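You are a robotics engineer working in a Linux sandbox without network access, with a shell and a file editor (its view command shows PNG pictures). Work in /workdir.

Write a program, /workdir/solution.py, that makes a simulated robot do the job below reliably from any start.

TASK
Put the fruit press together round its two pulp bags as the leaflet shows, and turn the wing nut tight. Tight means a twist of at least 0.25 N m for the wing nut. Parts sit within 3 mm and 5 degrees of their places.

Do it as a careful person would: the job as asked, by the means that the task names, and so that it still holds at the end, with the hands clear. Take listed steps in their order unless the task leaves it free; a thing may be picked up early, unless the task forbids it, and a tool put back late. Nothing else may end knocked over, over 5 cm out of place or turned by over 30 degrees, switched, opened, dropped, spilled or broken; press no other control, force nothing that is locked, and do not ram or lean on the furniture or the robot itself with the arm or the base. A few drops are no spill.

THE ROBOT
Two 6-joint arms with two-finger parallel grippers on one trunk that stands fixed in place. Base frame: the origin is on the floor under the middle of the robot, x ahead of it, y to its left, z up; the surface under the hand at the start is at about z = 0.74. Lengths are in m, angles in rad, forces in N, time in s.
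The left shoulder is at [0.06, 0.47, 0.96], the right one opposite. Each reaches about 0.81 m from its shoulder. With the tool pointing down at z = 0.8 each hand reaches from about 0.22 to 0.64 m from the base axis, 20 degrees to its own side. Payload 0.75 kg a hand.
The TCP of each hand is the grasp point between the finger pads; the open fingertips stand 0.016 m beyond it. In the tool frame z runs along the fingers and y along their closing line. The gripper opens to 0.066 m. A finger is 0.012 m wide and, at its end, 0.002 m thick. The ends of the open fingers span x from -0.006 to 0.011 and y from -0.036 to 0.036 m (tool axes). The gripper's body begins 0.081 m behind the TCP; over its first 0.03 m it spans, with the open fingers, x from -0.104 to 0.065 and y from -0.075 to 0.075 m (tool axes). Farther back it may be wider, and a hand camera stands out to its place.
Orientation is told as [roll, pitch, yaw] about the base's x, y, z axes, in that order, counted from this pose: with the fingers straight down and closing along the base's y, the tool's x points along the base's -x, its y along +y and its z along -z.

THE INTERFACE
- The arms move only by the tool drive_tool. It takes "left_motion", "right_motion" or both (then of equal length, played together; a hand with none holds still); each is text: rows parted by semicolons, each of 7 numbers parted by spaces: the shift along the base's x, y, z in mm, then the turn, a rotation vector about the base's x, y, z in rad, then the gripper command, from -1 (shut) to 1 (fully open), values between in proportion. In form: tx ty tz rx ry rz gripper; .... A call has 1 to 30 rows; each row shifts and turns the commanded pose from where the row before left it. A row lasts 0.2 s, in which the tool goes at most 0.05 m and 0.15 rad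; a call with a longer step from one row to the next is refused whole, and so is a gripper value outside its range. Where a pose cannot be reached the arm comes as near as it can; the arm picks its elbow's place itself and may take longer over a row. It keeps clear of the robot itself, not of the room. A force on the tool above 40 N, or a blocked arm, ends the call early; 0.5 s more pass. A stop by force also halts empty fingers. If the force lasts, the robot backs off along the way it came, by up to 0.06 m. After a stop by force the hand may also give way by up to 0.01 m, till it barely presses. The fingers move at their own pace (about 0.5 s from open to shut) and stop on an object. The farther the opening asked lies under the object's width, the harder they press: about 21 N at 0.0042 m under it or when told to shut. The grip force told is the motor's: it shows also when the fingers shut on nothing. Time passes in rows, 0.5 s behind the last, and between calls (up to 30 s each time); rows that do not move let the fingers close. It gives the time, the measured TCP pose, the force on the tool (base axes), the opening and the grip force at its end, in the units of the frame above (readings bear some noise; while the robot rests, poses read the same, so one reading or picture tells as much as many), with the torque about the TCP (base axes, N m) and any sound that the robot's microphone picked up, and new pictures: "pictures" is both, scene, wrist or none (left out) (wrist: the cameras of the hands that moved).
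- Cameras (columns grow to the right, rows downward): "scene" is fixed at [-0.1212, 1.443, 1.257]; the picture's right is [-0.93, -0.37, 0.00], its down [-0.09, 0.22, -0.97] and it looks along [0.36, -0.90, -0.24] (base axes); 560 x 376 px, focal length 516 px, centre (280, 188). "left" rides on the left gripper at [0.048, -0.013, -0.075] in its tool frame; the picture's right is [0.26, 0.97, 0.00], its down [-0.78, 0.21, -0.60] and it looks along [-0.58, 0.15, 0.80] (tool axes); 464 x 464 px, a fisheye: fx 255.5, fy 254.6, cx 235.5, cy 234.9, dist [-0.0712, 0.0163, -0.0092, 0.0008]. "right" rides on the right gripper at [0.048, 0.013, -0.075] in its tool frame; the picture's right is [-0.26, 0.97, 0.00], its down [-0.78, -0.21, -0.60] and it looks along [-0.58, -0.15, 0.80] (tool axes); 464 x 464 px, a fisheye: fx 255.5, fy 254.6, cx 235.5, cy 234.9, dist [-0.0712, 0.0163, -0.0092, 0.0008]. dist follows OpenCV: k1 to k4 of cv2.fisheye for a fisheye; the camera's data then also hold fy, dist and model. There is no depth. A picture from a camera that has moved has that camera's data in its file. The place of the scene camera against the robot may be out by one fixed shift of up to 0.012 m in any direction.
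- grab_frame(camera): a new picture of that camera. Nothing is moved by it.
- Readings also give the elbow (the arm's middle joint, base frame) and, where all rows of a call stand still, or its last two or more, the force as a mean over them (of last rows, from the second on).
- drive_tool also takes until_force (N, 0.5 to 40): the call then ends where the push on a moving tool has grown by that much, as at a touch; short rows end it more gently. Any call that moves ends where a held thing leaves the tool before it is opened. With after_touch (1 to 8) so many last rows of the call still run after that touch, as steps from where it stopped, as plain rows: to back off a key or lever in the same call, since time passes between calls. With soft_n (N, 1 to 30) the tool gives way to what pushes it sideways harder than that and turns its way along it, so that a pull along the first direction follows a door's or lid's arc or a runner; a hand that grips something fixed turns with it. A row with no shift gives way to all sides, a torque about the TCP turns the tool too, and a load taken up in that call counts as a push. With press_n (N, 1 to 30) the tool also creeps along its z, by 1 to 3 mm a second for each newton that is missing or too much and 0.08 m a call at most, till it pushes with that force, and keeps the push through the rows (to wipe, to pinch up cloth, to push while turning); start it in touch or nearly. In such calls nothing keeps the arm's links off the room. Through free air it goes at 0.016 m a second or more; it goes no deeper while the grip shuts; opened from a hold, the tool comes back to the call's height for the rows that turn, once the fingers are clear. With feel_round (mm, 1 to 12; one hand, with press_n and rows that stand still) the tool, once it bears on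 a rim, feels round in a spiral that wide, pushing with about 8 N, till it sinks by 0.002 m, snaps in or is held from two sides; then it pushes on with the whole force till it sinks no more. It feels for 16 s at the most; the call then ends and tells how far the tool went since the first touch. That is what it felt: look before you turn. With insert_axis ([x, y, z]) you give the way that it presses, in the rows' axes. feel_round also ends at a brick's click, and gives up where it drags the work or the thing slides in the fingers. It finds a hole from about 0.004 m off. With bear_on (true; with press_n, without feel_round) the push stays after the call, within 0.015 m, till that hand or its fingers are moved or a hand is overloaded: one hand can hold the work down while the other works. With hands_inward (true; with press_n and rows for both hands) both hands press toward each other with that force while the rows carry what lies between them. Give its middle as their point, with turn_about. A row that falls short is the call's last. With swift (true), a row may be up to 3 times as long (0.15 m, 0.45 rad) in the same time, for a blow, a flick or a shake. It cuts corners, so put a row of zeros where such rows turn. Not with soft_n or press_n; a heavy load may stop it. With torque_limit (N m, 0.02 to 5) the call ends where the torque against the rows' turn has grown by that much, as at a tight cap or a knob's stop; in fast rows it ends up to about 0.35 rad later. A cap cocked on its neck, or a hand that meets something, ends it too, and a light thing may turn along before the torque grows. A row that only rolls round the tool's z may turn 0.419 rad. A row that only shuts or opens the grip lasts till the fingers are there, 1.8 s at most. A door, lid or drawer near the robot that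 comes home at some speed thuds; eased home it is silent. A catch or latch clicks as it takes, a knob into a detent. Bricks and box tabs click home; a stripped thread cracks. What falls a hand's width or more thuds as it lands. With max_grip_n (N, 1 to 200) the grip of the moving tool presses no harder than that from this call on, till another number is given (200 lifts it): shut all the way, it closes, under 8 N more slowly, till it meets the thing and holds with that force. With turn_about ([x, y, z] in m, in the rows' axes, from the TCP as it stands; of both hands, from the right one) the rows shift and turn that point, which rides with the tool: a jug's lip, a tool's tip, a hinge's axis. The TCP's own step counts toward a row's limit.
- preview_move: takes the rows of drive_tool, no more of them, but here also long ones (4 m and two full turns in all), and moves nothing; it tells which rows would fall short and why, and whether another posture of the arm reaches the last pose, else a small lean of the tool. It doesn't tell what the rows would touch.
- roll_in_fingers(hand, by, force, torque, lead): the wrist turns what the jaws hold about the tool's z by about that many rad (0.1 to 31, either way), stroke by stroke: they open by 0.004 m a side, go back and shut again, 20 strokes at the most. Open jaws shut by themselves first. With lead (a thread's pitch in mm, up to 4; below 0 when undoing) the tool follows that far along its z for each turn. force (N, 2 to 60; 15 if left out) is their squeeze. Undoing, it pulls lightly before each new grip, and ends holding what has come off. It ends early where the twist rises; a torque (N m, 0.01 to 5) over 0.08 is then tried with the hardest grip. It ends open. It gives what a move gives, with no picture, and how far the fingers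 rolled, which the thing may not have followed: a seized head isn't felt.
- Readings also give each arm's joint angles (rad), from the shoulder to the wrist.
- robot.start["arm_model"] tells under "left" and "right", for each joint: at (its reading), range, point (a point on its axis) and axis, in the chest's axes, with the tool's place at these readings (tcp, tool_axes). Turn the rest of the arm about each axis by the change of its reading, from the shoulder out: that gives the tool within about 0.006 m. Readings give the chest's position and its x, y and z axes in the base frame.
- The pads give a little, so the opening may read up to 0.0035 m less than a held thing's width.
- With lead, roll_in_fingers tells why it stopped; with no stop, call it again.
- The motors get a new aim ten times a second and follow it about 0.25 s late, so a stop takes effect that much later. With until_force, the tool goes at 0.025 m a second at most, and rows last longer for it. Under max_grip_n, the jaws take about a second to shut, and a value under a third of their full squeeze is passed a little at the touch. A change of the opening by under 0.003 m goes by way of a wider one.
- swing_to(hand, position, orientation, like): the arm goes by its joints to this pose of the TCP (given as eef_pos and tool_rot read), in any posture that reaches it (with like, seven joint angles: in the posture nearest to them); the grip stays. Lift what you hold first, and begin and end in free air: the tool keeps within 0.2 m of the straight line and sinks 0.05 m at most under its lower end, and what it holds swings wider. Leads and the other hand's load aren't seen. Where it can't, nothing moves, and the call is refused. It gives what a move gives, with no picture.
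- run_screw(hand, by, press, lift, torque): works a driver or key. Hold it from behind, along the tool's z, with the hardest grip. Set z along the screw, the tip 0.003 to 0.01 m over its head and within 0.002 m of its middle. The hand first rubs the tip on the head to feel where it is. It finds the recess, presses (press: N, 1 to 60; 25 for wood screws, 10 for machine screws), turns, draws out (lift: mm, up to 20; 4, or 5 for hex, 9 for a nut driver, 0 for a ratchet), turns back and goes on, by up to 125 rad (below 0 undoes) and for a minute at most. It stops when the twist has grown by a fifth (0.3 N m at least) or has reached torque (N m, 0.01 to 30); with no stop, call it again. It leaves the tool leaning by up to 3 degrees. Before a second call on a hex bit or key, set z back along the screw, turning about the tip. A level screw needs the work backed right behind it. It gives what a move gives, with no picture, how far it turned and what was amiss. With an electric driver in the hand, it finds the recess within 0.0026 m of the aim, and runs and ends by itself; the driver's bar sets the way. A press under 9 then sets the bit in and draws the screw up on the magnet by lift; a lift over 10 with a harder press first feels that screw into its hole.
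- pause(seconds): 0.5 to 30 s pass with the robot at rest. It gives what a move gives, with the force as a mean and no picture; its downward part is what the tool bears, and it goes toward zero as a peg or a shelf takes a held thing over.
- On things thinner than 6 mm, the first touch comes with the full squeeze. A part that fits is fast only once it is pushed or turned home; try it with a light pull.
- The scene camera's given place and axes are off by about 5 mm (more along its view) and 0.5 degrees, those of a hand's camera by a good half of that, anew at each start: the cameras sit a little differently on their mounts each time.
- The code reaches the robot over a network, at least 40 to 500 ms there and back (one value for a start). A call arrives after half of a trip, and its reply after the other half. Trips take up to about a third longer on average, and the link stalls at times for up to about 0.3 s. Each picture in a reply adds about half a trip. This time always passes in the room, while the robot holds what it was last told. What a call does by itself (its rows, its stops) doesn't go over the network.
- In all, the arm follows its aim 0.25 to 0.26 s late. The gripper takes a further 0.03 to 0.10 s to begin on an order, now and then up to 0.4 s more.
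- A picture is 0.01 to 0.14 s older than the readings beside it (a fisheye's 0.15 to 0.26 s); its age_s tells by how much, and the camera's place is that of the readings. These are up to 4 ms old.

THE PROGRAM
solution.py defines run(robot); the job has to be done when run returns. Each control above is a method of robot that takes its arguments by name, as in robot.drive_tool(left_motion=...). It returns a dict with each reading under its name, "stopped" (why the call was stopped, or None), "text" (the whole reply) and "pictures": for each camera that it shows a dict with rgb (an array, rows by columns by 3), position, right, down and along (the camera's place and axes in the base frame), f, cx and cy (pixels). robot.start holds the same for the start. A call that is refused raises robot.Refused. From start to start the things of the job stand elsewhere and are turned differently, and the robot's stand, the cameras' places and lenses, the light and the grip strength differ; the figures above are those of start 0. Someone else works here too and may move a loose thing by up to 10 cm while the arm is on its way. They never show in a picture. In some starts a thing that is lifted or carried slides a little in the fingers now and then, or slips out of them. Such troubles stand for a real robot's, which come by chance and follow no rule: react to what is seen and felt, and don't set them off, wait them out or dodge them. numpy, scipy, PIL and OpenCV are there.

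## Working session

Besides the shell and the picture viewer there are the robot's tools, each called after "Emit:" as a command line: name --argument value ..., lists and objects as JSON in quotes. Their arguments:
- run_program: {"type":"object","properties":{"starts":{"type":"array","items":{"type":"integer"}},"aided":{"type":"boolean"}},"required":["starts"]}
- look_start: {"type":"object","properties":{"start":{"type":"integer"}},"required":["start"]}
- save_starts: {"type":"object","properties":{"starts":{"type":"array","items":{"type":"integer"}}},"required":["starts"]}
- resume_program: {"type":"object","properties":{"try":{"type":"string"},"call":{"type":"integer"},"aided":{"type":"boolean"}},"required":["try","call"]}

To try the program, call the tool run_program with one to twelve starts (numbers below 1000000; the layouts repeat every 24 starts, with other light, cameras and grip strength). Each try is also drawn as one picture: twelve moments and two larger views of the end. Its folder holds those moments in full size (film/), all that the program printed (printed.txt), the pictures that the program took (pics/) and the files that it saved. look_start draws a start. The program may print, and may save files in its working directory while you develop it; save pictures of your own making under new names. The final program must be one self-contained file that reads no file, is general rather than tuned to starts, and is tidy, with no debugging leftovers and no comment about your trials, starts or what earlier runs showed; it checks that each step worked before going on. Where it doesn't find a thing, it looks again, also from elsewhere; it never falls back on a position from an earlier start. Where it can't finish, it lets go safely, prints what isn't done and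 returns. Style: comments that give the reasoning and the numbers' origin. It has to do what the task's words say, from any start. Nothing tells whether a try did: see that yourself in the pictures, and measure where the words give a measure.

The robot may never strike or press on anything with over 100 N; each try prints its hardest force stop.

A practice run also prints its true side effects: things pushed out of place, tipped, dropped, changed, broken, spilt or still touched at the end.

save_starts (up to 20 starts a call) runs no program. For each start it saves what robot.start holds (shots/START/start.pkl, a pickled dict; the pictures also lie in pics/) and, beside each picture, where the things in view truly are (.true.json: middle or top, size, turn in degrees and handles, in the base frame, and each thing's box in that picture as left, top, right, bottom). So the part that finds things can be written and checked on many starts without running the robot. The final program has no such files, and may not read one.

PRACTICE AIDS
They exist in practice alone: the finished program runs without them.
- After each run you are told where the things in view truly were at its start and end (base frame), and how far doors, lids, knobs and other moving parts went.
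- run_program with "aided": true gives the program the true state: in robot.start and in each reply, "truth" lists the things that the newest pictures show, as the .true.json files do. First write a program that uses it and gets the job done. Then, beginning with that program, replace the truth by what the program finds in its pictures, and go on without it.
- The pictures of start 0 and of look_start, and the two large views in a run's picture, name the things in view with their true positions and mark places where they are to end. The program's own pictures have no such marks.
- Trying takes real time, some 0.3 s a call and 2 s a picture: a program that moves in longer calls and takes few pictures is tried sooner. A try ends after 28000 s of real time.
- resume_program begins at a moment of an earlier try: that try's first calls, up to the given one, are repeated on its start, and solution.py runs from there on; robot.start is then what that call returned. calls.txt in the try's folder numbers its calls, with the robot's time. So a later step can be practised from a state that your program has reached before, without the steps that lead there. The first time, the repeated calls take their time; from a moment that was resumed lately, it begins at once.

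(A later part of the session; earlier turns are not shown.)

```bash
cd /workdir && cat src/40* src/50*
```

```text
# ---------------------------------------------------------------- pictures
class View:
    """A picture from a hand's fisheye, with the readings that it was taken at."""

    def __init__(self, arm, picture):
        self.arm, self.read, self.opening = arm, arm.read, arm.opening
        self.image = cv2.GaussianBlur(np.ascontiguousarray(picture["rgb"]), (0, 0), 0.6)
        self.focal = np.float32([picture["f"], picture["fy"]])
        self.centre = np.float32([picture["cx"], picture["cy"]])
        self.bend = np.float32([*picture["dist"][::-1], 1])
        self.open = self.open_pixels()

    @property
    def camera(self):
        """Worked out anew each time, because the calibration keeps improving."""
        return self.arm.fk(self.read + self.arm.offset) @ self.arm.mount

    def pixels(self, points):
        """Where points, given in the camera's axes, show in the picture."""
        radius = np.hypot(points[..., 0], points[..., 1]) + 1e-12
        angle = np.minimum(np.arctan2(radius, points[..., 2]), 1.5)
        scale = angle * np.polyval(self.bend, angle * angle) / radius
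        return points[..., :2] * scale[..., None] * self.focal + self.centre

    def sample(self, image, pixels):
        """The image's values at the pixels (any array of them); 0 outside the picture."""
        flat = pixels.reshape(-1, 2).astype(np.float32)
        padded = np.resize(flat, (len(flat) // 1000 + 1, 1000, 2))  # remap takes no very long rows
        values = cv2.remap(image, padded, None, cv2.INTER_LINEAR).reshape(-1, *image.shape[2:])
        return values[:len(flat)].reshape(pixels.shape[:-1] + image.shape[2:]).astype(np.float32)

    def shows(self, pixels):
        return self.sample(self.open, pixels) > 254

    def labels(self):
        labels = materials(tints(self.image) - self.arm.table_tint)
        labels[(self.image.max(2) > 250) & (labels != BRASS)] = GLARE
        labels[self.open == 0] = UNSEEN
        return labels

    def project(self, points):
        into = inv(self.camera).astype(np.float32)
        return self.pixels(points.astype(np.float32) @ into[:3, :3].T + into[:3, 3])

    def labels_at(self, points):
        column, row = np.moveaxis(self.project(points) + 0.5, -1, 0).astype(np.int32)
        return self.labels[row.clip(0, self.labels.shape[0] - 1), column.clip(0, self.labels.shape[1] - 1)]

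    def open_pixels(self):
        """255 where the picture shows the room, and not the fingers, the rail or the lens's rim."""
        mask = np.zeros(self.image.shape[:2], np.uint8)
        cv2.circle(mask, tuple(self.centre.astype(int).tolist()), int(1.02 * self.focal[0]), 255, -1)
        mask[:3], mask[-50:], mask[:, :3], mask[:, -3:] = 0, 0, 0, 0
        z = np.linspace(FINGER[0, 0], FINGER[-1, 0], 25)
        back, front, inner, outer = finger_cut(z)
        for side in (1, -1):
            cuts = np.stack([np.stack([x, side * (self.opening / 2 + y), z], -1)
                             for x in np.linspace(back, front, 4) for y in (inner, outer)], 1)
            pixels = self.pixels(apply(inv(self.arm.mount), cuts)).astype(np.int32)
            for piece in np.concatenate([pixels[1:], pixels[:-1]], 1):
                cv2.fillConvexPoly(mask, cv2.convexHull(piece), 0)
        return cv2.erode(mask, np.ones((5, 5)))

    def steps(self, pixels, normals, polarity, span, material=None):
        """The changes of colour met along each normal within span pixels: where, and how strong.
        If a material is given, those count little that have it on neither side."""
        along = np.arange(-span - 1, span + 1.1, 0.5)
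        line = pixels[:, None] + along[:, None] * normals[:, None]
        aside = (normals[:, ::-1] * [1, -1])[:, None]
        colours = self.sample(self.image, np.stack([line - aside, line, line + aside])).mean(0)
        change = colours[:, 2:] - colours[:, :-2]
        slope = norm(change, axis=2) * (change.sum(2) * polarity[:, None] >= 0)
        before, peak, after = slope[:, :-2], slope[:, 1:-1], slope[:, 2:]
        where = along[2:-2] + 0.5 * np.clip(0.5 * (before - after) / (before - 2 * peak + after - 1e-6), -0.5, 0.5)
        contrast = np.minimum(peak / (colours[:, 2:-2].mean(2) + 30), 0.4)
        if material:
            sides = line[:, 2:-2] + np.multiply.outer([-3, -1.5, 1.5, 3], normals[:, None])
            contrast *= np.maximum(self.sample(np.uint8(self.labels == material) * 255, sides).max(0) / 255, 0.15)
        return where, contrast * ((peak > before) & (peak >= after))


class Sight:
    """A view with its camera's pose, and the solids that may hide a part, in the part's outer frame."""

    def __init__(self, view, camera, screens):
        self.view, self.eye, self.into, self.screens = view, camera[:3, 3], inv(camera), screens

    def pixels(self, points):
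        return self.view.pixels(points @ self.into[:3, :3].T + self.into[:3, 3])

    def visible(self, shape, T):
        """Those edge points of the shape at T that the picture shows, in the shape's axes."""
        eye = apply(inv(T), self.eye)
        edges = shape.outline(eye)
        edges = edges[self.view.shows(self.pixels(apply(T, edges[:, 0])))]
        edges = edges[~shape.solids.hide(eye, edges[:, 0])]
        return edges[~self.screens.hide(self.eye, apply(T, edges[:, 0]), skin=-0.0005)]

    def measure(self, edges, T, span, material=None):
        """For each edge point: how it moves across its edge as T is nudged, and the steps found there."""
        points, along, brighter = (edges @ T[:3, :3].T).swapaxes(0, 1)
        pixels = self.pixels(points + T[:3, 3])
        slopes = (self.pixels(points + T[:3, 3] + 1e-5 * np.eye(3)[:, None]) - pixels) / 1e-5
        normals = unit(np.einsum("ni,ink->nk", along, slopes))[:, ::-1] * [1, -1]
        across = np.einsum("ink,nk->ni", slopes, normals)
        polarity = np.sign((across * brighter).sum(1))
        return np.hstack([across, np.cross(points, across)]), *self.view.steps(pixels, normals, polarity, span, material)


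class Fit:
    """The pose near a guess at which a shape's edges lie on those in the pictures.

    Each edge point is drawn to all steps of colour near it, the more the stronger and nearer they
    are, and 'near' narrows from round to round. score is the share of points that end on a step."""

    def __init__(self, shape, guess, doubt, sights, widths=(5, 3.5, 2.5, 1.5, 1, 0.8), start=None):
        T, prior = guess if start is None else start, np.linalg.inv(doubt)
        for turn, width in enumerate(widths):
            if turn % 2 == 0:
                shown = [sight.visible(shape, T) for sight in sights]
            self.count = sum(map(len, shown))
            self.T, self.information, self.score = T, np.zeros((6, 6)), 0.0
            if self.count < 12:
                return
            found = [sight.measure(edges, T, max(3, int(2.5 * width)), shape.plain and shape.material)
                     for sight, edges in zip(sights, shown)]
            J, where, strength = (np.concatenate(part) for part in zip(*found))
            x, drift = np.zeros(6), gap(T, guess)
            for _ in range(6):
                off = where - (J @ x)[:, None]
                pull = strength ** 2 * np.exp(-0.5 * (off / width) ** 2)
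                total = pull.sum(1)
                weight = total / (total + 0.003) / width ** 2
                self.information = J.T @ (J * weight[:, None])
                slope = J.T @ (weight * (pull * off).sum(1) / (total + 1e-12)) - prior @ (drift + x)
                x += np.linalg.solve(self.information + prior, slope)
            T = nudged(T, x)
        hits = np.minimum((strength * (np.abs(where - (J @ x)[:, None]) < 1)).max(1) / 0.08, 1)
        self.T, self.score = T, hits.mean()
        self.doubt = np.linalg.inv(self.information / 4 + prior)  # neighbouring points err alike


def find_mount(arm, picture):
    """Measures where the fisheye sits on the hand, by where the open fingers show in its picture."""
    view, doubt = View(arm, picture), spread([0.004] * 3, [0.006] * 3)
    view.open[:] = 255
    fit = Fit(FINGERS, np.eye(4), doubt, [Sight(view, arm.mount, Solids())], widths=(14, 10, 7, 5, 3, 2, 1, 0.8))
    arm.mount_doubt = doubt
    if fit.score > 0.7:
        arm.mount = inv(fit.T) @ arm.mount
        arm.mount_doubt = carried(fit.doubt + spread([0.0003] * 3, [0] * 3), inv(arm.mount), np.zeros(3))


class Calibration:
    """Finds where the hands and their cameras truly are, from sightings of the pan.

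    What the motors read differs from the truth by an offset at each joint, and each camera sits a
    little off its told place. The unknowns are these 12 numbers for each arm and the pan's pose."""

    # One sighting's own error: the encoders' steps, and edges that shading shifts a little.
    NOISE = spread([0.0004] * 3, 0.0025, 0.0025, 0.002)

    def __init__(self, arms, pan):
        self.arms, self.pan, self.x = arms, pan, np.zeros(24)
        self.first_mounts = [arm.mount for arm in arms]
        joints = spread(0.025, 0.005, 0.005, 0.05, 0.05, 0.05)
        self.doubt = block_diag(joints, arms[0].mount_doubt, joints, arms[1].mount_doubt,
                                spread(0.05, 0.05, 0.002, 0.002, 0.002, 0.3))
        self.pan_may_have_moved(0, 0)

    def pan_may_have_moved(self, shift, turn):
        """What is known so far becomes the prior for the sightings to come."""
        self.doubt[24:, 24:] += spread(shift, shift, 0, 0, 0, turn)
        self.prior, self.sightings = (self.x.copy(), self.pan, np.linalg.inv(self.doubt)), []

    def slopes(self, arm, read, point):
        """How the pan, as this arm sees it, moves against the pan itself with each unknown."""
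        tool, centres, axes = arm.links(read + arm.offset)
        camera = tool @ arm.mount
        centres, axes = np.vstack([centres, [camera[:3, 3]] * 3]), np.vstack([axes, camera[:3, :3].T])
        turns = np.hstack([np.cross(axes, point - centres), axes])
        J = np.zeros((30, 6))
        first = 12 * self.arms.index(arm)
        J[first:first + 12] = np.vstack([turns[:6], np.hstack([axes[6:], np.zeros((3, 3))]), turns[6:]])
        J[24:] = -np.eye(6)
        return J.T

    def expected_doubt(self, view):
        J = self.slopes(view.arm, view.read, self.pan[:3, 3])
        return J @ self.doubt @ J.T + self.NOISE

    def add(self, view, fit):
        information = fit.information / 4
        weight = information @ np.linalg.inv(np.eye(6) + self.NOISE @ information)
        self.sightings.append((view.arm, view.read, inv(view.camera) @ fit.T, weight))
        x0, pan0, prior = self.prior
        for _ in range(3):
            H, slope = prior.copy(), prior @ np.r_[self.x - x0, gap(self.pan, pan0)]
            for arm, read, seen, weight in self.sightings:
                T = arm.fk(read + arm.offset) @ arm.mount @ seen
                J, miss = self.slopes(arm, read, T[:3, 3]), gap(T, self.pan)
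                if seen is not self.sightings[-1][2]:  # an old sighting that disagrees counts for less
                    weight = weight / (1 + miss @ weight @ miss / 40)
                H += J.T @ weight @ J
                slope += J.T @ weight @ miss
            step = -np.linalg.solve(H, slope)
            self.x, self.pan, self.doubt = self.x + step[:24], nudged(self.pan, step[24:]), np.linalg.inv(H)
            for arm, mount, x in zip(self.arms, self.first_mounts, self.x.reshape(2, 12)):
                arm.plan = arm.plan + x[:6] - arm.offset
                arm.offset, arm.mount = x[:6], mount @ pose(x[6:9], rot(x[9:]))


# ---------------------------------------------------------------- the room, and ways through it
TABLE, BOARD, LEAFLET_TOP = 0.74, 0.75, 0.96  # the heights of the table, the boards on it, the leaflet
CELL, MAP_CORNER, MAP_SIZE = 0.005, np.array([0.1, -0.9]), (170, 360)


class Thing:
    def __init__(self, shape, T, quality=0.0):
        self.shape, self.T = shape, T
        self.quality = quality  # how well the pictures bore that pose out
        self.seat = None  # its place in the press, once it is there

    @property
    def middle(self):
        return apply(self.T, self.shape.middle)


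class Room:
    """What is known to stand where, and what the arms can do among it."""

    def __init__(self, arms):
        self.arms, self.things = arms, []
        self.unknown_top = LEAFLET_TOP  # how high things that have not been found yet may stand
        self.height = self.lowest = np.full(MAP_SIZE, TABLE)  # the ground's height: at most, at least
        self.table, self.board = np.ones(MAP_SIZE, bool), np.zeros(MAP_SIZE, bool)
        self.fixtures = block((-0.2, -0.65, 0), (0.18, 0.65, 0.835))  # the robot's own bench
        for arm in arms:
            self.fixtures += tube(0, 0.09, 0, 1.0).at(pose(arm.shoulder * [1, 1, 0]))

    @staticmethod
    def cells():
        return MAP_CORNER + CELL * grid(*map(np.arange, MAP_SIZE))

    @staticmethod
    def lookup(chart, points):
        index = np.clip(np.rint((points[..., :2] - MAP_CORNER) / CELL).astype(int), 0, np.array(MAP_SIZE) - 1)
        return chart[index[..., 0], index[..., 1]]

    def distance(self, points, without=(), ground=True):
        """From each point to the nearest obstacle. The ground counts as 2 mm lower than it is,
        since it does no harm if the fingertips brush it."""
        flat = points.reshape(-1, 3)
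        gaps = self.fixtures.distance(flat)
        if ground:
            gaps = np.minimum(gaps, flat[:, 2] - np.maximum(self.lookup(self.height, flat), self.unknown_top) + 0.002)
        for thing in self.things:
            if thing not in without:
                near = norm(flat - thing.middle, axis=1) < thing.shape.reach + 0.08
                if near.any():
                    gaps[near] = np.minimum(gaps[near], thing.shape.bulk.distance(apply(inv(thing.T), flat[near])))
        return gaps.reshape(points.shape[:-1])

    def clearance(self, arm, q, opening, without=(), load=None):
        """The room that is left round the arm, and its load, in each of the postures q."""
        balls, radii = arm_balls(arm, q, opening)
        if load:
            thing, held = load
            balls = np.concatenate([balls, apply(arm.fk(q) @ held, thing.shape.skin)], -2)
            radii, without = np.r_[radii, np.zeros(len(thing.shape.skin))], (*without, thing)
        return (self.distance(balls, without) - radii).min(-1)

    def go(self, arm, q):
        """Takes the arm there through free air. One arm works at a time; the other waits aside."""
        for other in self.arms:
            if other is not arm and not other.parked:
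                self.park(other)
        self.travel(arm, q)

    def park(self, arm):
        bearing = arm.sign * 60 * DEG
        self.travel(arm, arm.ik(pose(arm.shoulder + 0.3 * heading(bearing) + 0.14 * UP, leaning(bearing, 0))))
        arm.parked = True

    def travel(self, arm, goal):
        """The tool trails its command, so it stops at each corner, and takes short legs slowly."""
        if arm.aim_is_guess:
            arm.sync()
        way, arm.parked = self.route(arm, goal), False
        for number, q in enumerate(way, 1):
            pace = np.clip(3 * norm((q - arm.plan) * SWEEP), 0.3, 0.6 if arm.load else 0.9)
            arm.move([q], pace, rest=2 * (number == len(way)))

    def route(self, arm, goal):
        """Postures that lead to the goal, each straight in the joints. Ways round obstacles are sought
        among postures raised or shifted from the two ends, and a leg is checked only when wanted."""
        ends, opening = np.array([arm.plan, goal]), max(arm.opening, arm.grip)
        tools = arm.fk(ends)
        room = np.minimum(self.clearance(arm, ends, opening, load=arm.load) - 0.001, 0.008)

        def roomy(q):  # more room is needed far from the ends, though not right above them
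            off = arm.fk(q)[:, None, :3, 3] - tools[:, :3, 3]
            away = norm(off[..., :2], axis=-1) + np.maximum(0, off[..., 2] - 0.13) + np.maximum(0, -off[..., 2])
            return self.clearance(arm, q, opening, load=arm.load) >= np.minimum((room + 0.12 * away).min(1), 0.025)

        def free(a, b):
            q = np.linspace(a, b, 4 + int(norm((a - b) * SWEEP) / 0.01))
            return roomy(q[2::5]).all() and roomy(q).all()

        if free(*ends):
            return ends[1:]
        raised = np.array([[0, -up, up * fold, 0, up * (1 - fold) * level, 0] for up, fold, level in
                           grid((0.1, 0.25, 0.45, 0.7), (0, 0.5, 1), (0, 1))])
        aside = np.vstack([far * heading(np.arange(8) * np.pi / 4) + up * UP for far, up in ((0.05, 0.01), (0.06, 0.06))]
                          + [np.outer((0.03, 0.06, 0.09, 0.115, 0.16), UP)])
        nodes = np.vstack([*(ends[:, None] + raised), *arm.ik(shifted(tools[:, None], aside))])
        nodes = nodes[arm.slack(nodes) > 0]
        nodes = np.vstack([ends, nodes[roomy(nodes)]]) if len(nodes) else ends
        length, checked = norm((nodes[:, None] - nodes) * SWEEP, axis=-1) + 0.05, set()
        length[0, 1] = length[1, 0] = 0  # which means no leg
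        detour = np.zeros(len(nodes))
        for _ in range(600):
            before = dijkstra(length + (length > 0) * detour, indices=1, return_predecessors=True)[1]
            if before[0] < 0:
                break
            way = [0]
            while way[-1] != 1:
                way.append(before[way[-1]])
            for i, j in sorted({*zip(way, way[1:])} - checked, key=min):
                if not free(nodes[i], nodes[j]):
                    length[i, j] = length[j, i] = 0
                    detour[[i, j]] += 0.01 * (np.array([i, j]) > 1)  # a posture that often fails is tried later
                    break
                checked.add((i, j))
            else:
                return nodes[way[1:]]
        raise NoWay("no free way for the %s arm" % arm.side)

    def holds(self, arm, thing, T, rise, grips=None, release=False):
        """What it costs to hold the thing at T, coming down on it from rise above, with each of its
        grips (columns) in each of its like attitudes (rows). Infinite where that cannot be done."""
        frames, widths, openings, costs = map(np.array, zip(*grips or thing.shape.grips))
        openings = widths + LET_GO if release else openings
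        tools = T @ thing.shape.alike[:, None] @ frames
        q = arm.ik(tools)
        slack = np.minimum(arm.slack(q), arm.slack(arm.ik(shifted(tools, rise * UP))))
        reached = (slack > 0.03) & (tools[..., 2, 2] < -0.25)
        room = np.zeros(slack.shape)
        if reached.any():
            room[reached] = self.clearance(arm, q[reached], np.broadcast_to(openings, slack.shape)[reached], [thing])
        cost = costs + 3 * np.maximum(0, 0.3 - slack) + 150 * np.maximum(0, 0.005 - room)
        return np.where(room > 0.001, cost, np.inf)


LET_GO = 0.005  # how much wider than a part the fingers must open to be rid of it
SWEEP = np.array([0.6, 0.6, 0.45, 0.2, 0.3, 0.13])  # how far (m) each joint moves the hand, a radian
```

```bash
cd /workdir && cat src/55* src/60*
```

```text
# ---------------------------------------------------------------- finding things
WORK_AREA = np.array([[0.17, -0.72], [0.85, 0.72]])  # what the hands reach, in front of the robot's bench
ATTITUDES = np.array([np.eye(3)] * 5 + [rx(np.pi), rx(np.pi / 2), rx(-np.pi / 2), ry(np.pi / 2), ry(-np.pi / 2)])


def table_tint(views):
    """The commonest tint near that of pale wood, where the views show the table's plane."""
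    points = np.c_[RANDOM.uniform(*WORK_AREA, (5000, 2)), np.full(5000, TABLE)]
    pixels = [view.project(points) for view in views]
    colours = np.vstack([view.sample(view.image, at[view.shows(at)]) for view, at in zip(views, pixels)])
    seen, tint = tints(colours[colours.max(1) < 248]), np.array([0.15, 0.25, 5.4])
    for width in (0.1, 0.06, 0.04, 0.03, 0.03):
        tint = np.average(seen, 0, np.exp(-0.5 * (((seen - tint) / [width, width, 0.12]) ** 2).sum(1)) + 1e-9)
    return np.float32(tint)


def agreement(material, points, views):
    """How well the views agree that the points, along the last axis but one, are of the material:
    from 1 down to -1. Bare ground speaks against it; another part may merely stand in front."""
    worth, telling = np.full(WHITE + 1, -0.3), np.ones(WHITE + 1)
    worth[[UNSEEN, PINE, WALNUT, GLARE, material]], telling[UNSEEN] = (0, -1, -1, -0.5, 1), 0
    if material in (WHITE, BRASS):  # metal often glares
        worth[GLARE], telling[GLARE] = 0.1, 0.2
    votes = seen = 0
    for view in views:
        labels = view.labels_at(points)
        votes, seen = votes + worth[labels].mean(-1), seen + telling[labels].mean(-1)
    return votes / (seen + 0.03 * len(views) + 0.02)


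def best_views(point, views, count=6):
    """The nearest views that show the point."""
    showing = [view for view in views if view.shows(view.project(point))]
    return sorted(showing, key=lambda view: norm(view.camera[:3, 3] - point))[:count]


def sights_of(room, point, views, without=()):
    """The views, each with the things that may stand between it and something at the point."""
    sights = []
    for view in views:
        camera, screens = view.camera, Solids()
        line = np.linspace(camera[:3, 3], point, 12)
        for thing in room.things:
            if thing not in without and norm(line - thing.middle, axis=1).min() < thing.shape.reach + 0.08:
                screens += thing.shape.solids.at(thing.T)
        sights.append(Sight(view, camera, screens))
    return sights


def unexplained(room, views, without=()):
    """Copies of the views that are blind where known things show."""
    hulls = [(thing.shape.material, apply(thing.T, thing.shape.bulk.corners(0.003)))
             for thing in room.things if thing not in without]
    copies = [copy.copy(view) for view in views]
    for view in copies:
        covered, view.labels = np.zeros_like(view.labels), view.labels.copy()
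        for material, corners in hulls:
            for hull in np.int32(view.project(corners)):
                cv2.fillConvexPoly(covered, cv2.convexHull(hull), 1)
            view.labels[(covered > 0) & (view.labels == material)] = UNSEEN
            covered[:] = 0
    return copies


def oddness(room, shape, T):
    """A price for poses that things seldom take: sunk in the ground, afloat, or not upright."""
    skin = apply(T, shape.skin)
    afloat = (skin[..., 2] - room.lookup(room.height, skin)).min(-1)
    sunk = (room.lookup(room.lowest, skin) - skin[..., 2]).max(-1)
    upright = (T[..., None, 2, :3] * shape.alike[:, :3, 2]).sum(-1).max(-1)
    return 30 * np.maximum(0, sunk - 0.003) + np.clip(20 * (afloat - 0.002), 0, 0.2) + 0.1 * np.minimum(1, 1 - upright) ** 0.5


def evolve(T, worth, doubt, pivot):
    """Breeds poses from the guesses T, in ever smaller steps, toward the one of the greatest worth.
    doubt sets the first steps, which turn about the pivot."""
    for scale in (1, 0.75, 0.55, 0.4, 0.28, 0.2, 0.14, 0):
        T = T[np.argsort(-worth(T))[:25]]
        steps = (RANDOM.normal(0, scale, (300, 6)) * RANDOM.random((300, 6)) ** 2) @ np.linalg.cholesky(doubt).T
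        T = np.vstack([T, nudged(T[np.arange(300) % len(T)] @ pose(pivot), steps) @ pose(-pivot)])
    return T[0]


def refined(room, shape, T, doubt, views, without=(), width=3, frame=None):
    """The fit near T to the nearest views. Its quality is high only if both edges and colour agree.
    The doubt is told about the frame, or else about the part's middle."""
    middle = apply(T, shape.middle)
    views = best_views(middle, views)
    fit = Fit(shape, T, carried(doubt, pose(middle) if frame is None else frame, T[:3, 3]),
              sights_of(room, middle, views, without), np.geomspace(width, 0.8, 6))
    fit.colour = agreement(shape.material, apply(fit.T, shape.body), views)
    fit.quality = fit.score * fit.count / (fit.count + 30) * max(fit.colour, 0)
    return fit


def fitted(room, shape, T, views, without=()):
    """The same for a rough T. Most things stand level on the ground, so that is tried too, and
    preferred if it fits as well."""
    T = min(T @ shape.alike, key=tilt_of)
    fit = refined(room, shape, T, spread([0.004] * 3, [0.15] * 3), views, without)
    if tilt_of(T) < 0.5 and T[2, 3] < BOARD + 0.02:
        R, ground = rz(yaw_of(T)), np.median(room.lookup(room.height, apply(T, shape.skin)))
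        T = pose(np.r_[(apply(T, shape.middle) - R @ shape.middle)[:2], min(ground, BOARD)], R)
        level = refined(room, shape, T, spread(0.004, 0.004, 0.002, 0.01, 0.01, 0.15), views, without)
        level.quality *= 1.08
        return max(fit, level, key=lambda fit: fit.quality)
    return fit


def guesses_in(room, shape, views, area, without):
    """Poses in which the part may rest on the ground in the area, the likeliest first."""
    cell = min(0.008, 0.25 * shape.reach)
    low, high = np.r_[area[0], TABLE], np.r_[area[1], BOARD + shape.body[:, 2].max() + 0.025]
    axes = [np.arange(a, b, cell) for a, b in zip(low, high)]
    spots = grid(*axes)
    worth = np.full(len(spots), -0.3)
    free = room.lookup(room.table, spots) & (room.lookup(room.height, spots) <= BOARD)
    worth[free] = agreement(shape.material, spots[free, None], views)
    spots, volume = spots[worth > 0.1], worth.reshape([len(axis) for axis in axes])
    spots = spots[room.distance(spots, without, ground=False) > 0.008]
    if not len(spots):
        return np.zeros((0, 4, 4))
    count = min(100000, 300 * len(spots))
    R = rz(RANDOM.uniform(0, 2 * np.pi, count)) @ RANDOM.choice(ATTITUDES, count)
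    at = RANDOM.choice(spots, count) - np.einsum("nij,nj->ni", R, RANDOM.choice(shape.body, count))
    at[:, 2] = room.lookup(room.height, at + R @ shape.middle) - (R[:, 2] @ shape.skin.T).min(1)
    T = pose(at, R)
    inside, outside = (ndimage.map_coordinates(volume, np.moveaxis((apply(T, points[:16]) - low) / cell, -1, 0),
                                               order=0, cval=-0.2) for points in (shape.body, shape.halo))
    merit = inside.mean(1) - 0.7 * np.maximum(outside, 0).mean(1) + 0.1 * (R[:, 2, 2] > 0.9)
    return T[np.argsort(-merit)[:max(3000, count // 5)]]


def search(room, shape, views, area, count=1, without=()):
    """Up to count parts of this shape in the area (two corners), apart from the known things."""
    views = unexplained(room, views, without)
    guesses, fits = guesses_in(room, shape, views, area, without), []
    for _ in range(2 * count + 8):
        if not len(guesses) or sum(fit.quality > SURE for fit in fits) >= count:
            break
        middles = apply(guesses, shape.middle)
        away, seen = norm(middles - middles[0], axis=1), best_views(middles[0], views)
        T = evolve(guesses[away < 0.02][:200],
                   lambda T: agreement(shape.material, apply(T, shape.body), seen) - oddness(room, shape, T),
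                   spread(0.015, 0.015, 0.01, 0.3, 0.3, 0.6), shape.middle)
        fit = max((fitted(room, shape, T @ turn, views, without) for turn in shape.nearly_alike),
                  key=lambda fit: fit.quality)
        fit.quality *= 1 - oddness(room, shape, fit.T)
        rivals = [other for other in fits if shape.bulk.distance(apply(inv(other.T) @ fit.T, shape.body)).min() < 0.003]
        if fit.quality > max([LIKELY] + [other.quality for other in rivals]):
            fits = [other for other in fits if other not in rivals] + [fit]
        guesses = guesses[away > max(0.02, 0.5 * shape.reach * (fit.quality < 0.7 * LIKELY))]
        if fit in fits:
            depth = shape.bulk.distance(apply(inv(fit.T) @ guesses, shape.body[:6]).reshape(-1, 3))
            guesses = guesses[depth.reshape(-1, 6).min(1) > 0.005]
    return sorted(fits, key=lambda fit: -fit.quality)[:count]


LIKELY, SURE = 0.25, 0.5


def patches(mask, least):
    """The outlines of the mask's solid patches of more than least square metres."""
    solid = cv2.morphologyEx(mask.astype(np.uint8), cv2.MORPH_OPEN, np.ones((5, 5)))
    outlines = cv2.findContours(solid, cv2.RETR_EXTERNAL, cv2.CHAIN_APPROX_SIMPLE)[0]
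    return [outline for outline in outlines if cv2.contourArea(outline) * CELL ** 2 > least]


def filled(outlines):
    """The mask of the outlines' convex hulls."""
    mask = np.zeros(MAP_SIZE, np.uint8)
    for outline in outlines:
        cv2.fillConvexPoly(mask, cv2.convexHull(np.int32(np.round(outline))), 1)
    return mask > 0


def inside_edge(cells, light, weight, outward):
    """The cells on the table's side of one of its edges. That is the straight line, about square
    to the bearing outward, across which the light falls off the most."""
    best, inside = 0.0, None
    for angle in outward + np.radians(np.arange(-6, 6.1, 0.5)):
        bins = np.int32(cells @ heading(angle)[:2] / CELL + 300)
        total = np.bincount(bins, weight)
        profile = np.bincount(bins, weight * light) / (total + 1e-9)
        fall = (profile[:-3] - profile[3:]) * profile[:-3] * np.minimum(total[:-3], total[3:])
        if fall.max() > best:
            best, inside = fall.max(), bins <= fall.argmax() + 1
    return inside.reshape(MAP_SIZE)


def chart_ground(room, views):
    """Maps the table, the boards on it and the leaflet's stand. Near views count the most."""
    cells = room.cells()
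    points = np.c_[cells, np.full(len(cells), TABLE + 0.003)]
    votes, light = np.zeros((WHITE + 1, len(cells))), 0
    for view in views:
        labels, weight = view.labels_at(points), norm(points - view.camera[:3, 3], axis=1) ** -4
        lit = (view.sample(view.image[..., 0], view.project(points)) + 6) / np.exp(view.arm.table_tint[2])
        labels[(lit < 0.5) & np.isin(labels, (PINE, WHITE))] = UNKNOWN  # the floor has much the same tint
        votes[labels, np.arange(len(cells))] += weight
        light = light + weight * np.minimum(lit, 1) * (labels != UNSEEN)
    seen = votes[UNKNOWN:].sum(0) + 1e-9
    share, (x, y) = (votes / seen).reshape(-1, *MAP_SIZE), cells.T
    room.table = (inside_edge(cells, light / seen, (seen > 1) & (x < 0.4) & (np.abs(y) < 0.55), np.pi)
                  & inside_edge(cells, light / seen, (seen > 1) & (np.abs(x - 0.55) < 0.22) & (y > 0.45), np.pi / 2))
    dark = share[WALNUT] + share[OAK]
    boards = patches((dark > 0.7 * (dark + share[PINE])) & (dark > 0.3) & room.table, 0.02)
    room.board = filled([cv2.boxPoints(cv2.minAreaRect(outline)) for outline in boards])
    paper = filled(patches((share[WHITE] + share[GLARE] > 0.5) & (share[WHITE] > 0.2) & room.table, 0.03))
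    room.height = np.where(ndimage.binary_dilation(room.board), BOARD, TABLE)
    room.lowest = np.where(ndimage.binary_erosion(room.board & (share[WALNUT] > 0.3), iterations=2), BOARD, TABLE)
    room.height[ndimage.binary_dilation(paper, iterations=4)] = LEAFLET_TOP


# ---------------------------------------------------------------- looking
PARTS = {STAVE: 8, BAG: 2, PLATE: 1, SCREEN: 1, HOOP: 1, NUT: 1, WASHER: 1}  # the tall ones hide the others
CLEAR_RAY = np.array([0, -math.sin(0.3), math.cos(0.3)])  # in the fisheye's axes, just past the fingertips


class Eyes:
    """Takes pictures from well chosen places, and keeps what is known of the room true to them."""

    def __init__(self, robot, room):
        self.robot, self.room = robot, room
        self.calibration = self.pan = None

    def look(self, arm):
        if arm.load:
            thing, held = arm.load
            thing.T = arm.tool @ held
        return View(arm, self.robot.grab_frame(camera=arm.side)["pictures"][arm.side])

    def vantages(self, arm, point, distances):
        """Free postures in which the fisheye looks at the point, and the fisheye's places."""
        bearing = math.atan2(*(point - arm.shoulder)[1::-1])
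        *angles, distance = grid(bearing + np.radians([-70, -35, 0, 35, 70]), np.radians([-15, 0, 15, 30, 45, 60]),
                                 np.radians([-90, -45, 0, 45, 90]), distances).T
        R = leaning(*angles) @ arm.mount[:3, :3]
        eyes = point - distance[:, None] * (R @ CLEAR_RAY)
        q = arm.ik(pose(eyes, R) @ inv(arm.mount))
        usable = arm.slack(q) > 0.12
        if usable.any():
            usable[usable] = self.room.clearance(arm, q[usable], FULL_OPENING, load=arm.load) > 0.025
        return q[usable], eyes[usable]

    def look_at(self, point, unlike=(), arms=None, nearest=0.2):
        """Looks at the point from near by and steeply, and from another side than the given views did."""
        choices = []
        for arm in arms or self.room.arms:
            q, eyes = self.vantages(arm, point, nearest + np.array([0, 0.05, 0.1, 0.17, 0.25]))
            if not len(q):
                continue
            rays = unit(eyes - point)
            hidden = self.room.distance(point + rays[:, None] * np.linspace(0.06, 0.2, 15)[:, None], ground=False) < 0
            cost = (4 * norm(eyes - point, axis=1) - rays[:, 2] + 0.6 * hidden.any(1)
                    + 0.3 * norm((q - arm.q) * SWEEP, axis=1))
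            for view in unlike:
                off = view.camera[:3, 3] - point
                if norm(off) < nearest + 0.2 and view.shows(view.project(point)):
                    cost += 0.8 * np.exp(-(norm(rays - unit(off), axis=1) / 0.35) ** 2)
            choices += [(cost[i], arm, q[i]) for i in np.argsort(cost)[:4]]
        for _, arm, q in sorted(choices, key=lambda choice: choice[0]):
            with contextlib.suppress(NoWay):
                self.room.go(arm, q)
                if not arm.load and arm.grip < FULL_OPENING:
                    arm.set_grip(FULL_OPENING)
                return [self.look(arm)]
        return []

    def survey(self, earlier=()):
        """Looks the table over, each hand its own half."""
        views = []
        for arm in self.room.arms:
            for x, y in ((0.3, 0.52), (0.5, 0.5), (0.68, 0.45), (0.66, 0.27), (0.48, 0.29), (0.3, 0.3),
                         (0.3, 0.08), (0.46, 0.06), (0.62, 0.06)):
                views += self.look_at(np.array([x, arm.sign * y, BOARD]), earlier, [arm], nearest=0.3)
        return views

    def sight_pan(self, view):
        """Where the pan is as this view has it, which is what counts for the hand that took it."""
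        expected, doubt = self.calibration.pan, self.calibration.expected_doubt(view)
        starts = [expected]
        if doubt[0, 0] + doubt[1, 1] > 0.004 ** 2:
            ring, prior = heading(np.arange(24) * np.pi / 12), np.linalg.inv(doubt)

            def worth(T):
                inside, outside = (agreement(RED, apply(T, radius * ring + 0.055 * UP), [view])
                                   for radius in (0.097, 0.12))
                off = gap(T, expected)
                return inside - outside - 0.01 * ((off @ prior) * off).sum(1)

            guesses = nudged(expected, RANDOM.multivariate_normal(np.zeros(6), doubt, 2000))
            T = evolve(guesses, worth, doubt / 4, np.zeros(3))
            turns = np.radians([-18, -9, 0, 9, 18]) if doubt[5, 5] > 0.15 ** 2 else np.radians([-4, 0, 4])
            starts = T @ pose(R=rz(turns + wrap(yaw_of(expected) - yaw_of(T))))
        sights = sights_of(self.room, self.pan.middle, [view], [self.pan])
        fit = max((Fit(PAN, expected, doubt, sights, start=start) for start in starts), key=lambda fit: fit.score)
        note("pan", fit.score, fit.count, gap(fit.T, expected) * 1e3)  #dev
        if fit.score < 0.55 or fit.count < 120:
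            return None
        seen = inv(view.camera) @ fit.T
        self.calibration.add(view, fit)
        self.follow_pan()
        return view.camera @ seen

    def follow_pan(self):
        self.pan.T = self.calibration.pan
        for thing in self.room.things:
            if thing.seat:
                thing.T = self.pan.T @ thing.in_pan

    def pan_roughly(self, views):
        """The middle of the largest patch of red."""
        points = np.c_[self.room.cells(), np.full(np.prod(MAP_SIZE), TABLE + 0.05)]
        red = np.maximum(agreement(RED, points[:, None], views), 0).reshape(MAP_SIZE)
        red = ndimage.gaussian_filter(red, 0.05 / CELL)
        return points[red.argmax()] - 0.05 * UP if red.max() > 0.2 else None

    def find_spout(self, views):
        """The sockets repeat every eighth of a turn; only the spout tells which way the pan faces."""
        turned = self.calibration.pan @ pose(R=rz(np.arange(8) * np.pi / 4))
        self.calibration.pan = turned[agreement(RED, apply(turned, SPOUT), views).argmax()]
        self.calibration.pan_may_have_moved(0, 0)
        self.follow_pan()

    def calibrate(self, views):
        """Each hand looks at the pan from those postures that tell the most about its errors."""
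        point = self.pan_roughly(views)
        if point is None:
            raise Trouble("the pan is not to be seen")
        self.calibration = calibration = Calibration(self.room.arms, pose(point))
        self.pan = Thing(PAN, calibration.pan)
        self.room.things = [self.pan]
        for arm in self.room.arms[::-1]:
            q, eyes = self.vantages(arm, point + 0.05 * UP, (0.27, 0.32, 0.37, 0.42))
            slopes = np.array([calibration.slopes(arm, posture - arm.offset, point) for posture in q])
            noise = calibration.NOISE * (norm(eyes - point, axis=1)[:, None, None] / 0.28) ** 3
            tried, good = np.zeros(len(q)), 0
            for _ in range(10):
                gain = (np.linalg.slogdet(slopes @ calibration.doubt @ slopes.swapaxes(1, 2) + noise)[1]
                        - np.linalg.slogdet(noise)[1])
                best = np.argmax(gain - 3 * tried)
                tried += np.exp(-(norm(q - q[best], axis=1) / 0.5) ** 2)
                self.room.go(arm, q[best])
                views.append(self.look(arm))
                good += self.sight_pan(views[-1]) is not None
                if good == 6:
                    break
            else:
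                raise Trouble("the %s hand's camera could not make out the pan" % arm.side)
        self.find_spout(views[-12:])

    def refind_pan(self, arms=None):
        """After the pan has been moved."""
        views = []
        for _ in range(3):
            point = self.pan.T[:3, 3] + 0.05 * UP
            for _ in range(2):
                views += self.look_at(point, views, arms, nearest=0.28)
            point = self.pan_roughly(views)
            if point is not None:
                self.calibration.pan = pose(np.r_[point[:2], self.pan.T[2, 3]], self.pan.T[:3, :3])
                self.calibration.pan_may_have_moved(0.03, 0.3)
                if sum(self.sight_pan(view) is not None for view in views) >= 2:
                    return self.find_spout(views)
        raise Trouble("the pan is not to be seen")

    def take_stock(self, views):
        """Finds the loose parts, and looks again from elsewhere at what is doubtful or missing."""
        room = self.room
        for attempt in range(5):
            room.things = [thing for thing in room.things if thing.quality > SURE or thing.seat or thing is self.pan]
            missing = []
            for shape, count in PARTS.items():
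                count -= sum(thing.shape is shape for thing in room.things)
                fits = search(room, shape, views, WORK_AREA, count) if count else []
                room.things += [Thing(shape, fit.T, fit.quality) for fit in fits]
                missing += [shape] * (count - len(fits))
            loose = [thing for thing in room.things if not thing.seat and thing is not self.pan]
            for thing in loose:  # now that it is known what hides what
                fit = fitted(room, thing.shape, thing.T, unexplained(room, views, [thing]), [thing])
                thing.T, thing.quality = fit.T, fit.quality
            note("stock", [(t.shape.name[-5:], t.quality) for t in loose if t.quality < 0.6], [s.name for s in missing])  #dev
            spots = [thing.middle for thing in sorted(loose, key=lambda thing: thing.quality)
                     if thing.quality < (0.45 if attempt == 0 else 0.35)][:4]
            if not missing and (not spots or attempt > 1):
                room.unknown_top = 0
                return
            room.unknown_top = BOARD + 0.11  # a stave in the rack
            staves = [thing.middle for thing in loose if thing.shape is STAVE]
            if STAVE in missing and staves:
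                spots += [np.mean(staves, 0) + (0.03, y, 0) for y in (-0.1, 0, 0.1)]
            if missing and (attempt > 0 or not spots):
                views += self.survey(views)
            for spot in spots:
                views += self.look_at(spot, views)
        raise Trouble("not to be found: " + ", ".join(shape.name for shape in missing))

    def start_over(self):
        """Looks the whole table over afresh."""
        views = self.survey()
        if self.calibration is None:
            for arm in self.room.arms:
                arm.table_tint = table_tint([view for view in views if view.arm is arm])
            self.calibrate(views)
            chart_ground(self.room, views)
        for thing in self.room.things:
            thing.quality = 0.0
        self.take_stock(views)

    def refind(self, thing):
        """Looks for a loose thing round where it was last, and then everywhere."""
        views, middle = [], thing.middle * [1, 1, 0] + BOARD * UP
        top, self.room.unknown_top = self.room.unknown_top, BOARD + 2 * thing.shape.middle[2]
        try:
            for reach in (0.16, 0.3):
                for _ in range(3):
                    views += self.look_at(middle, views, nearest=reach + 0.1)
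                area = np.clip([middle[:2] - reach, middle[:2] + reach], *WORK_AREA)
                fits = search(self.room, thing.shape, views, area, without=[thing])
                if fits and fits[0].quality > 0.35:
                    thing.T, thing.quality = fits[0].T, fits[0].quality
                    note("refound", thing.shape.name, thing.quality, thing.middle - middle, tilt_of(thing.T))  #dev
                    return
        finally:
            self.room.unknown_top = top
        self.start_over()

    def in_hand(self, view, play=1.0):
        """Measures how the load lies in the fingers. They leave it free along their faces, where it
        may have slid; a part that is held far from its middle also prises them apart a little."""
        thing, held = view.arm.load
        tool, shape = view.arm.tool, thing.shape
        pad, sag = tool @ pose(PAD), 0.006 + 1.5 * abs(apply(held, shape.middle)[1])

        def fit_from(T, shift, turn):
            return refined(self.room, shape, T, spread(shift, 0.0003, shift, sag, turn, 0.006), [view], [thing], 6, pad)

        best = first = fit_from(tool @ held, 0.0007 * play, 0.015 * play)
        for sink, turn in grid((0, 0.005, 0.01), np.linspace(-0.45, 0.45, 7)):
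            fit = fit_from(shifted(pad @ pose(R=ry(turn)) @ inv(pad) @ first.T, -sink * UP), 0.002, 0.06)
            if fit.quality > max(best.quality, first.quality + 0.08):
                best = fit
        note("held", first.quality, best.quality, best.score, best.count, gap(inv(tool) @ best.T, held) * 1e3)  #dev
        shot("held", view, [(shape, best.T)])  #dev
        if best.quality > 0.2:
            view.arm.load, thing.T = (thing, inv(tool) @ best.T), best.T

    def check_seat(self, arm, thing):
        view = self.look(arm)
        pan = self.sight_pan(view)
        fit = refined(self.room, thing.shape, thing.T, spread([0.002] * 3, [0.03] * 3), [view], [thing], 5)
        note("check", fit.quality, fit.score, fit.count, gap(fit.T, (self.pan.T if pan is None else pan) @ thing.in_pan) * 1e3)  #dev
        shot("check", view, [(thing.shape, fit.T)])  #dev
```

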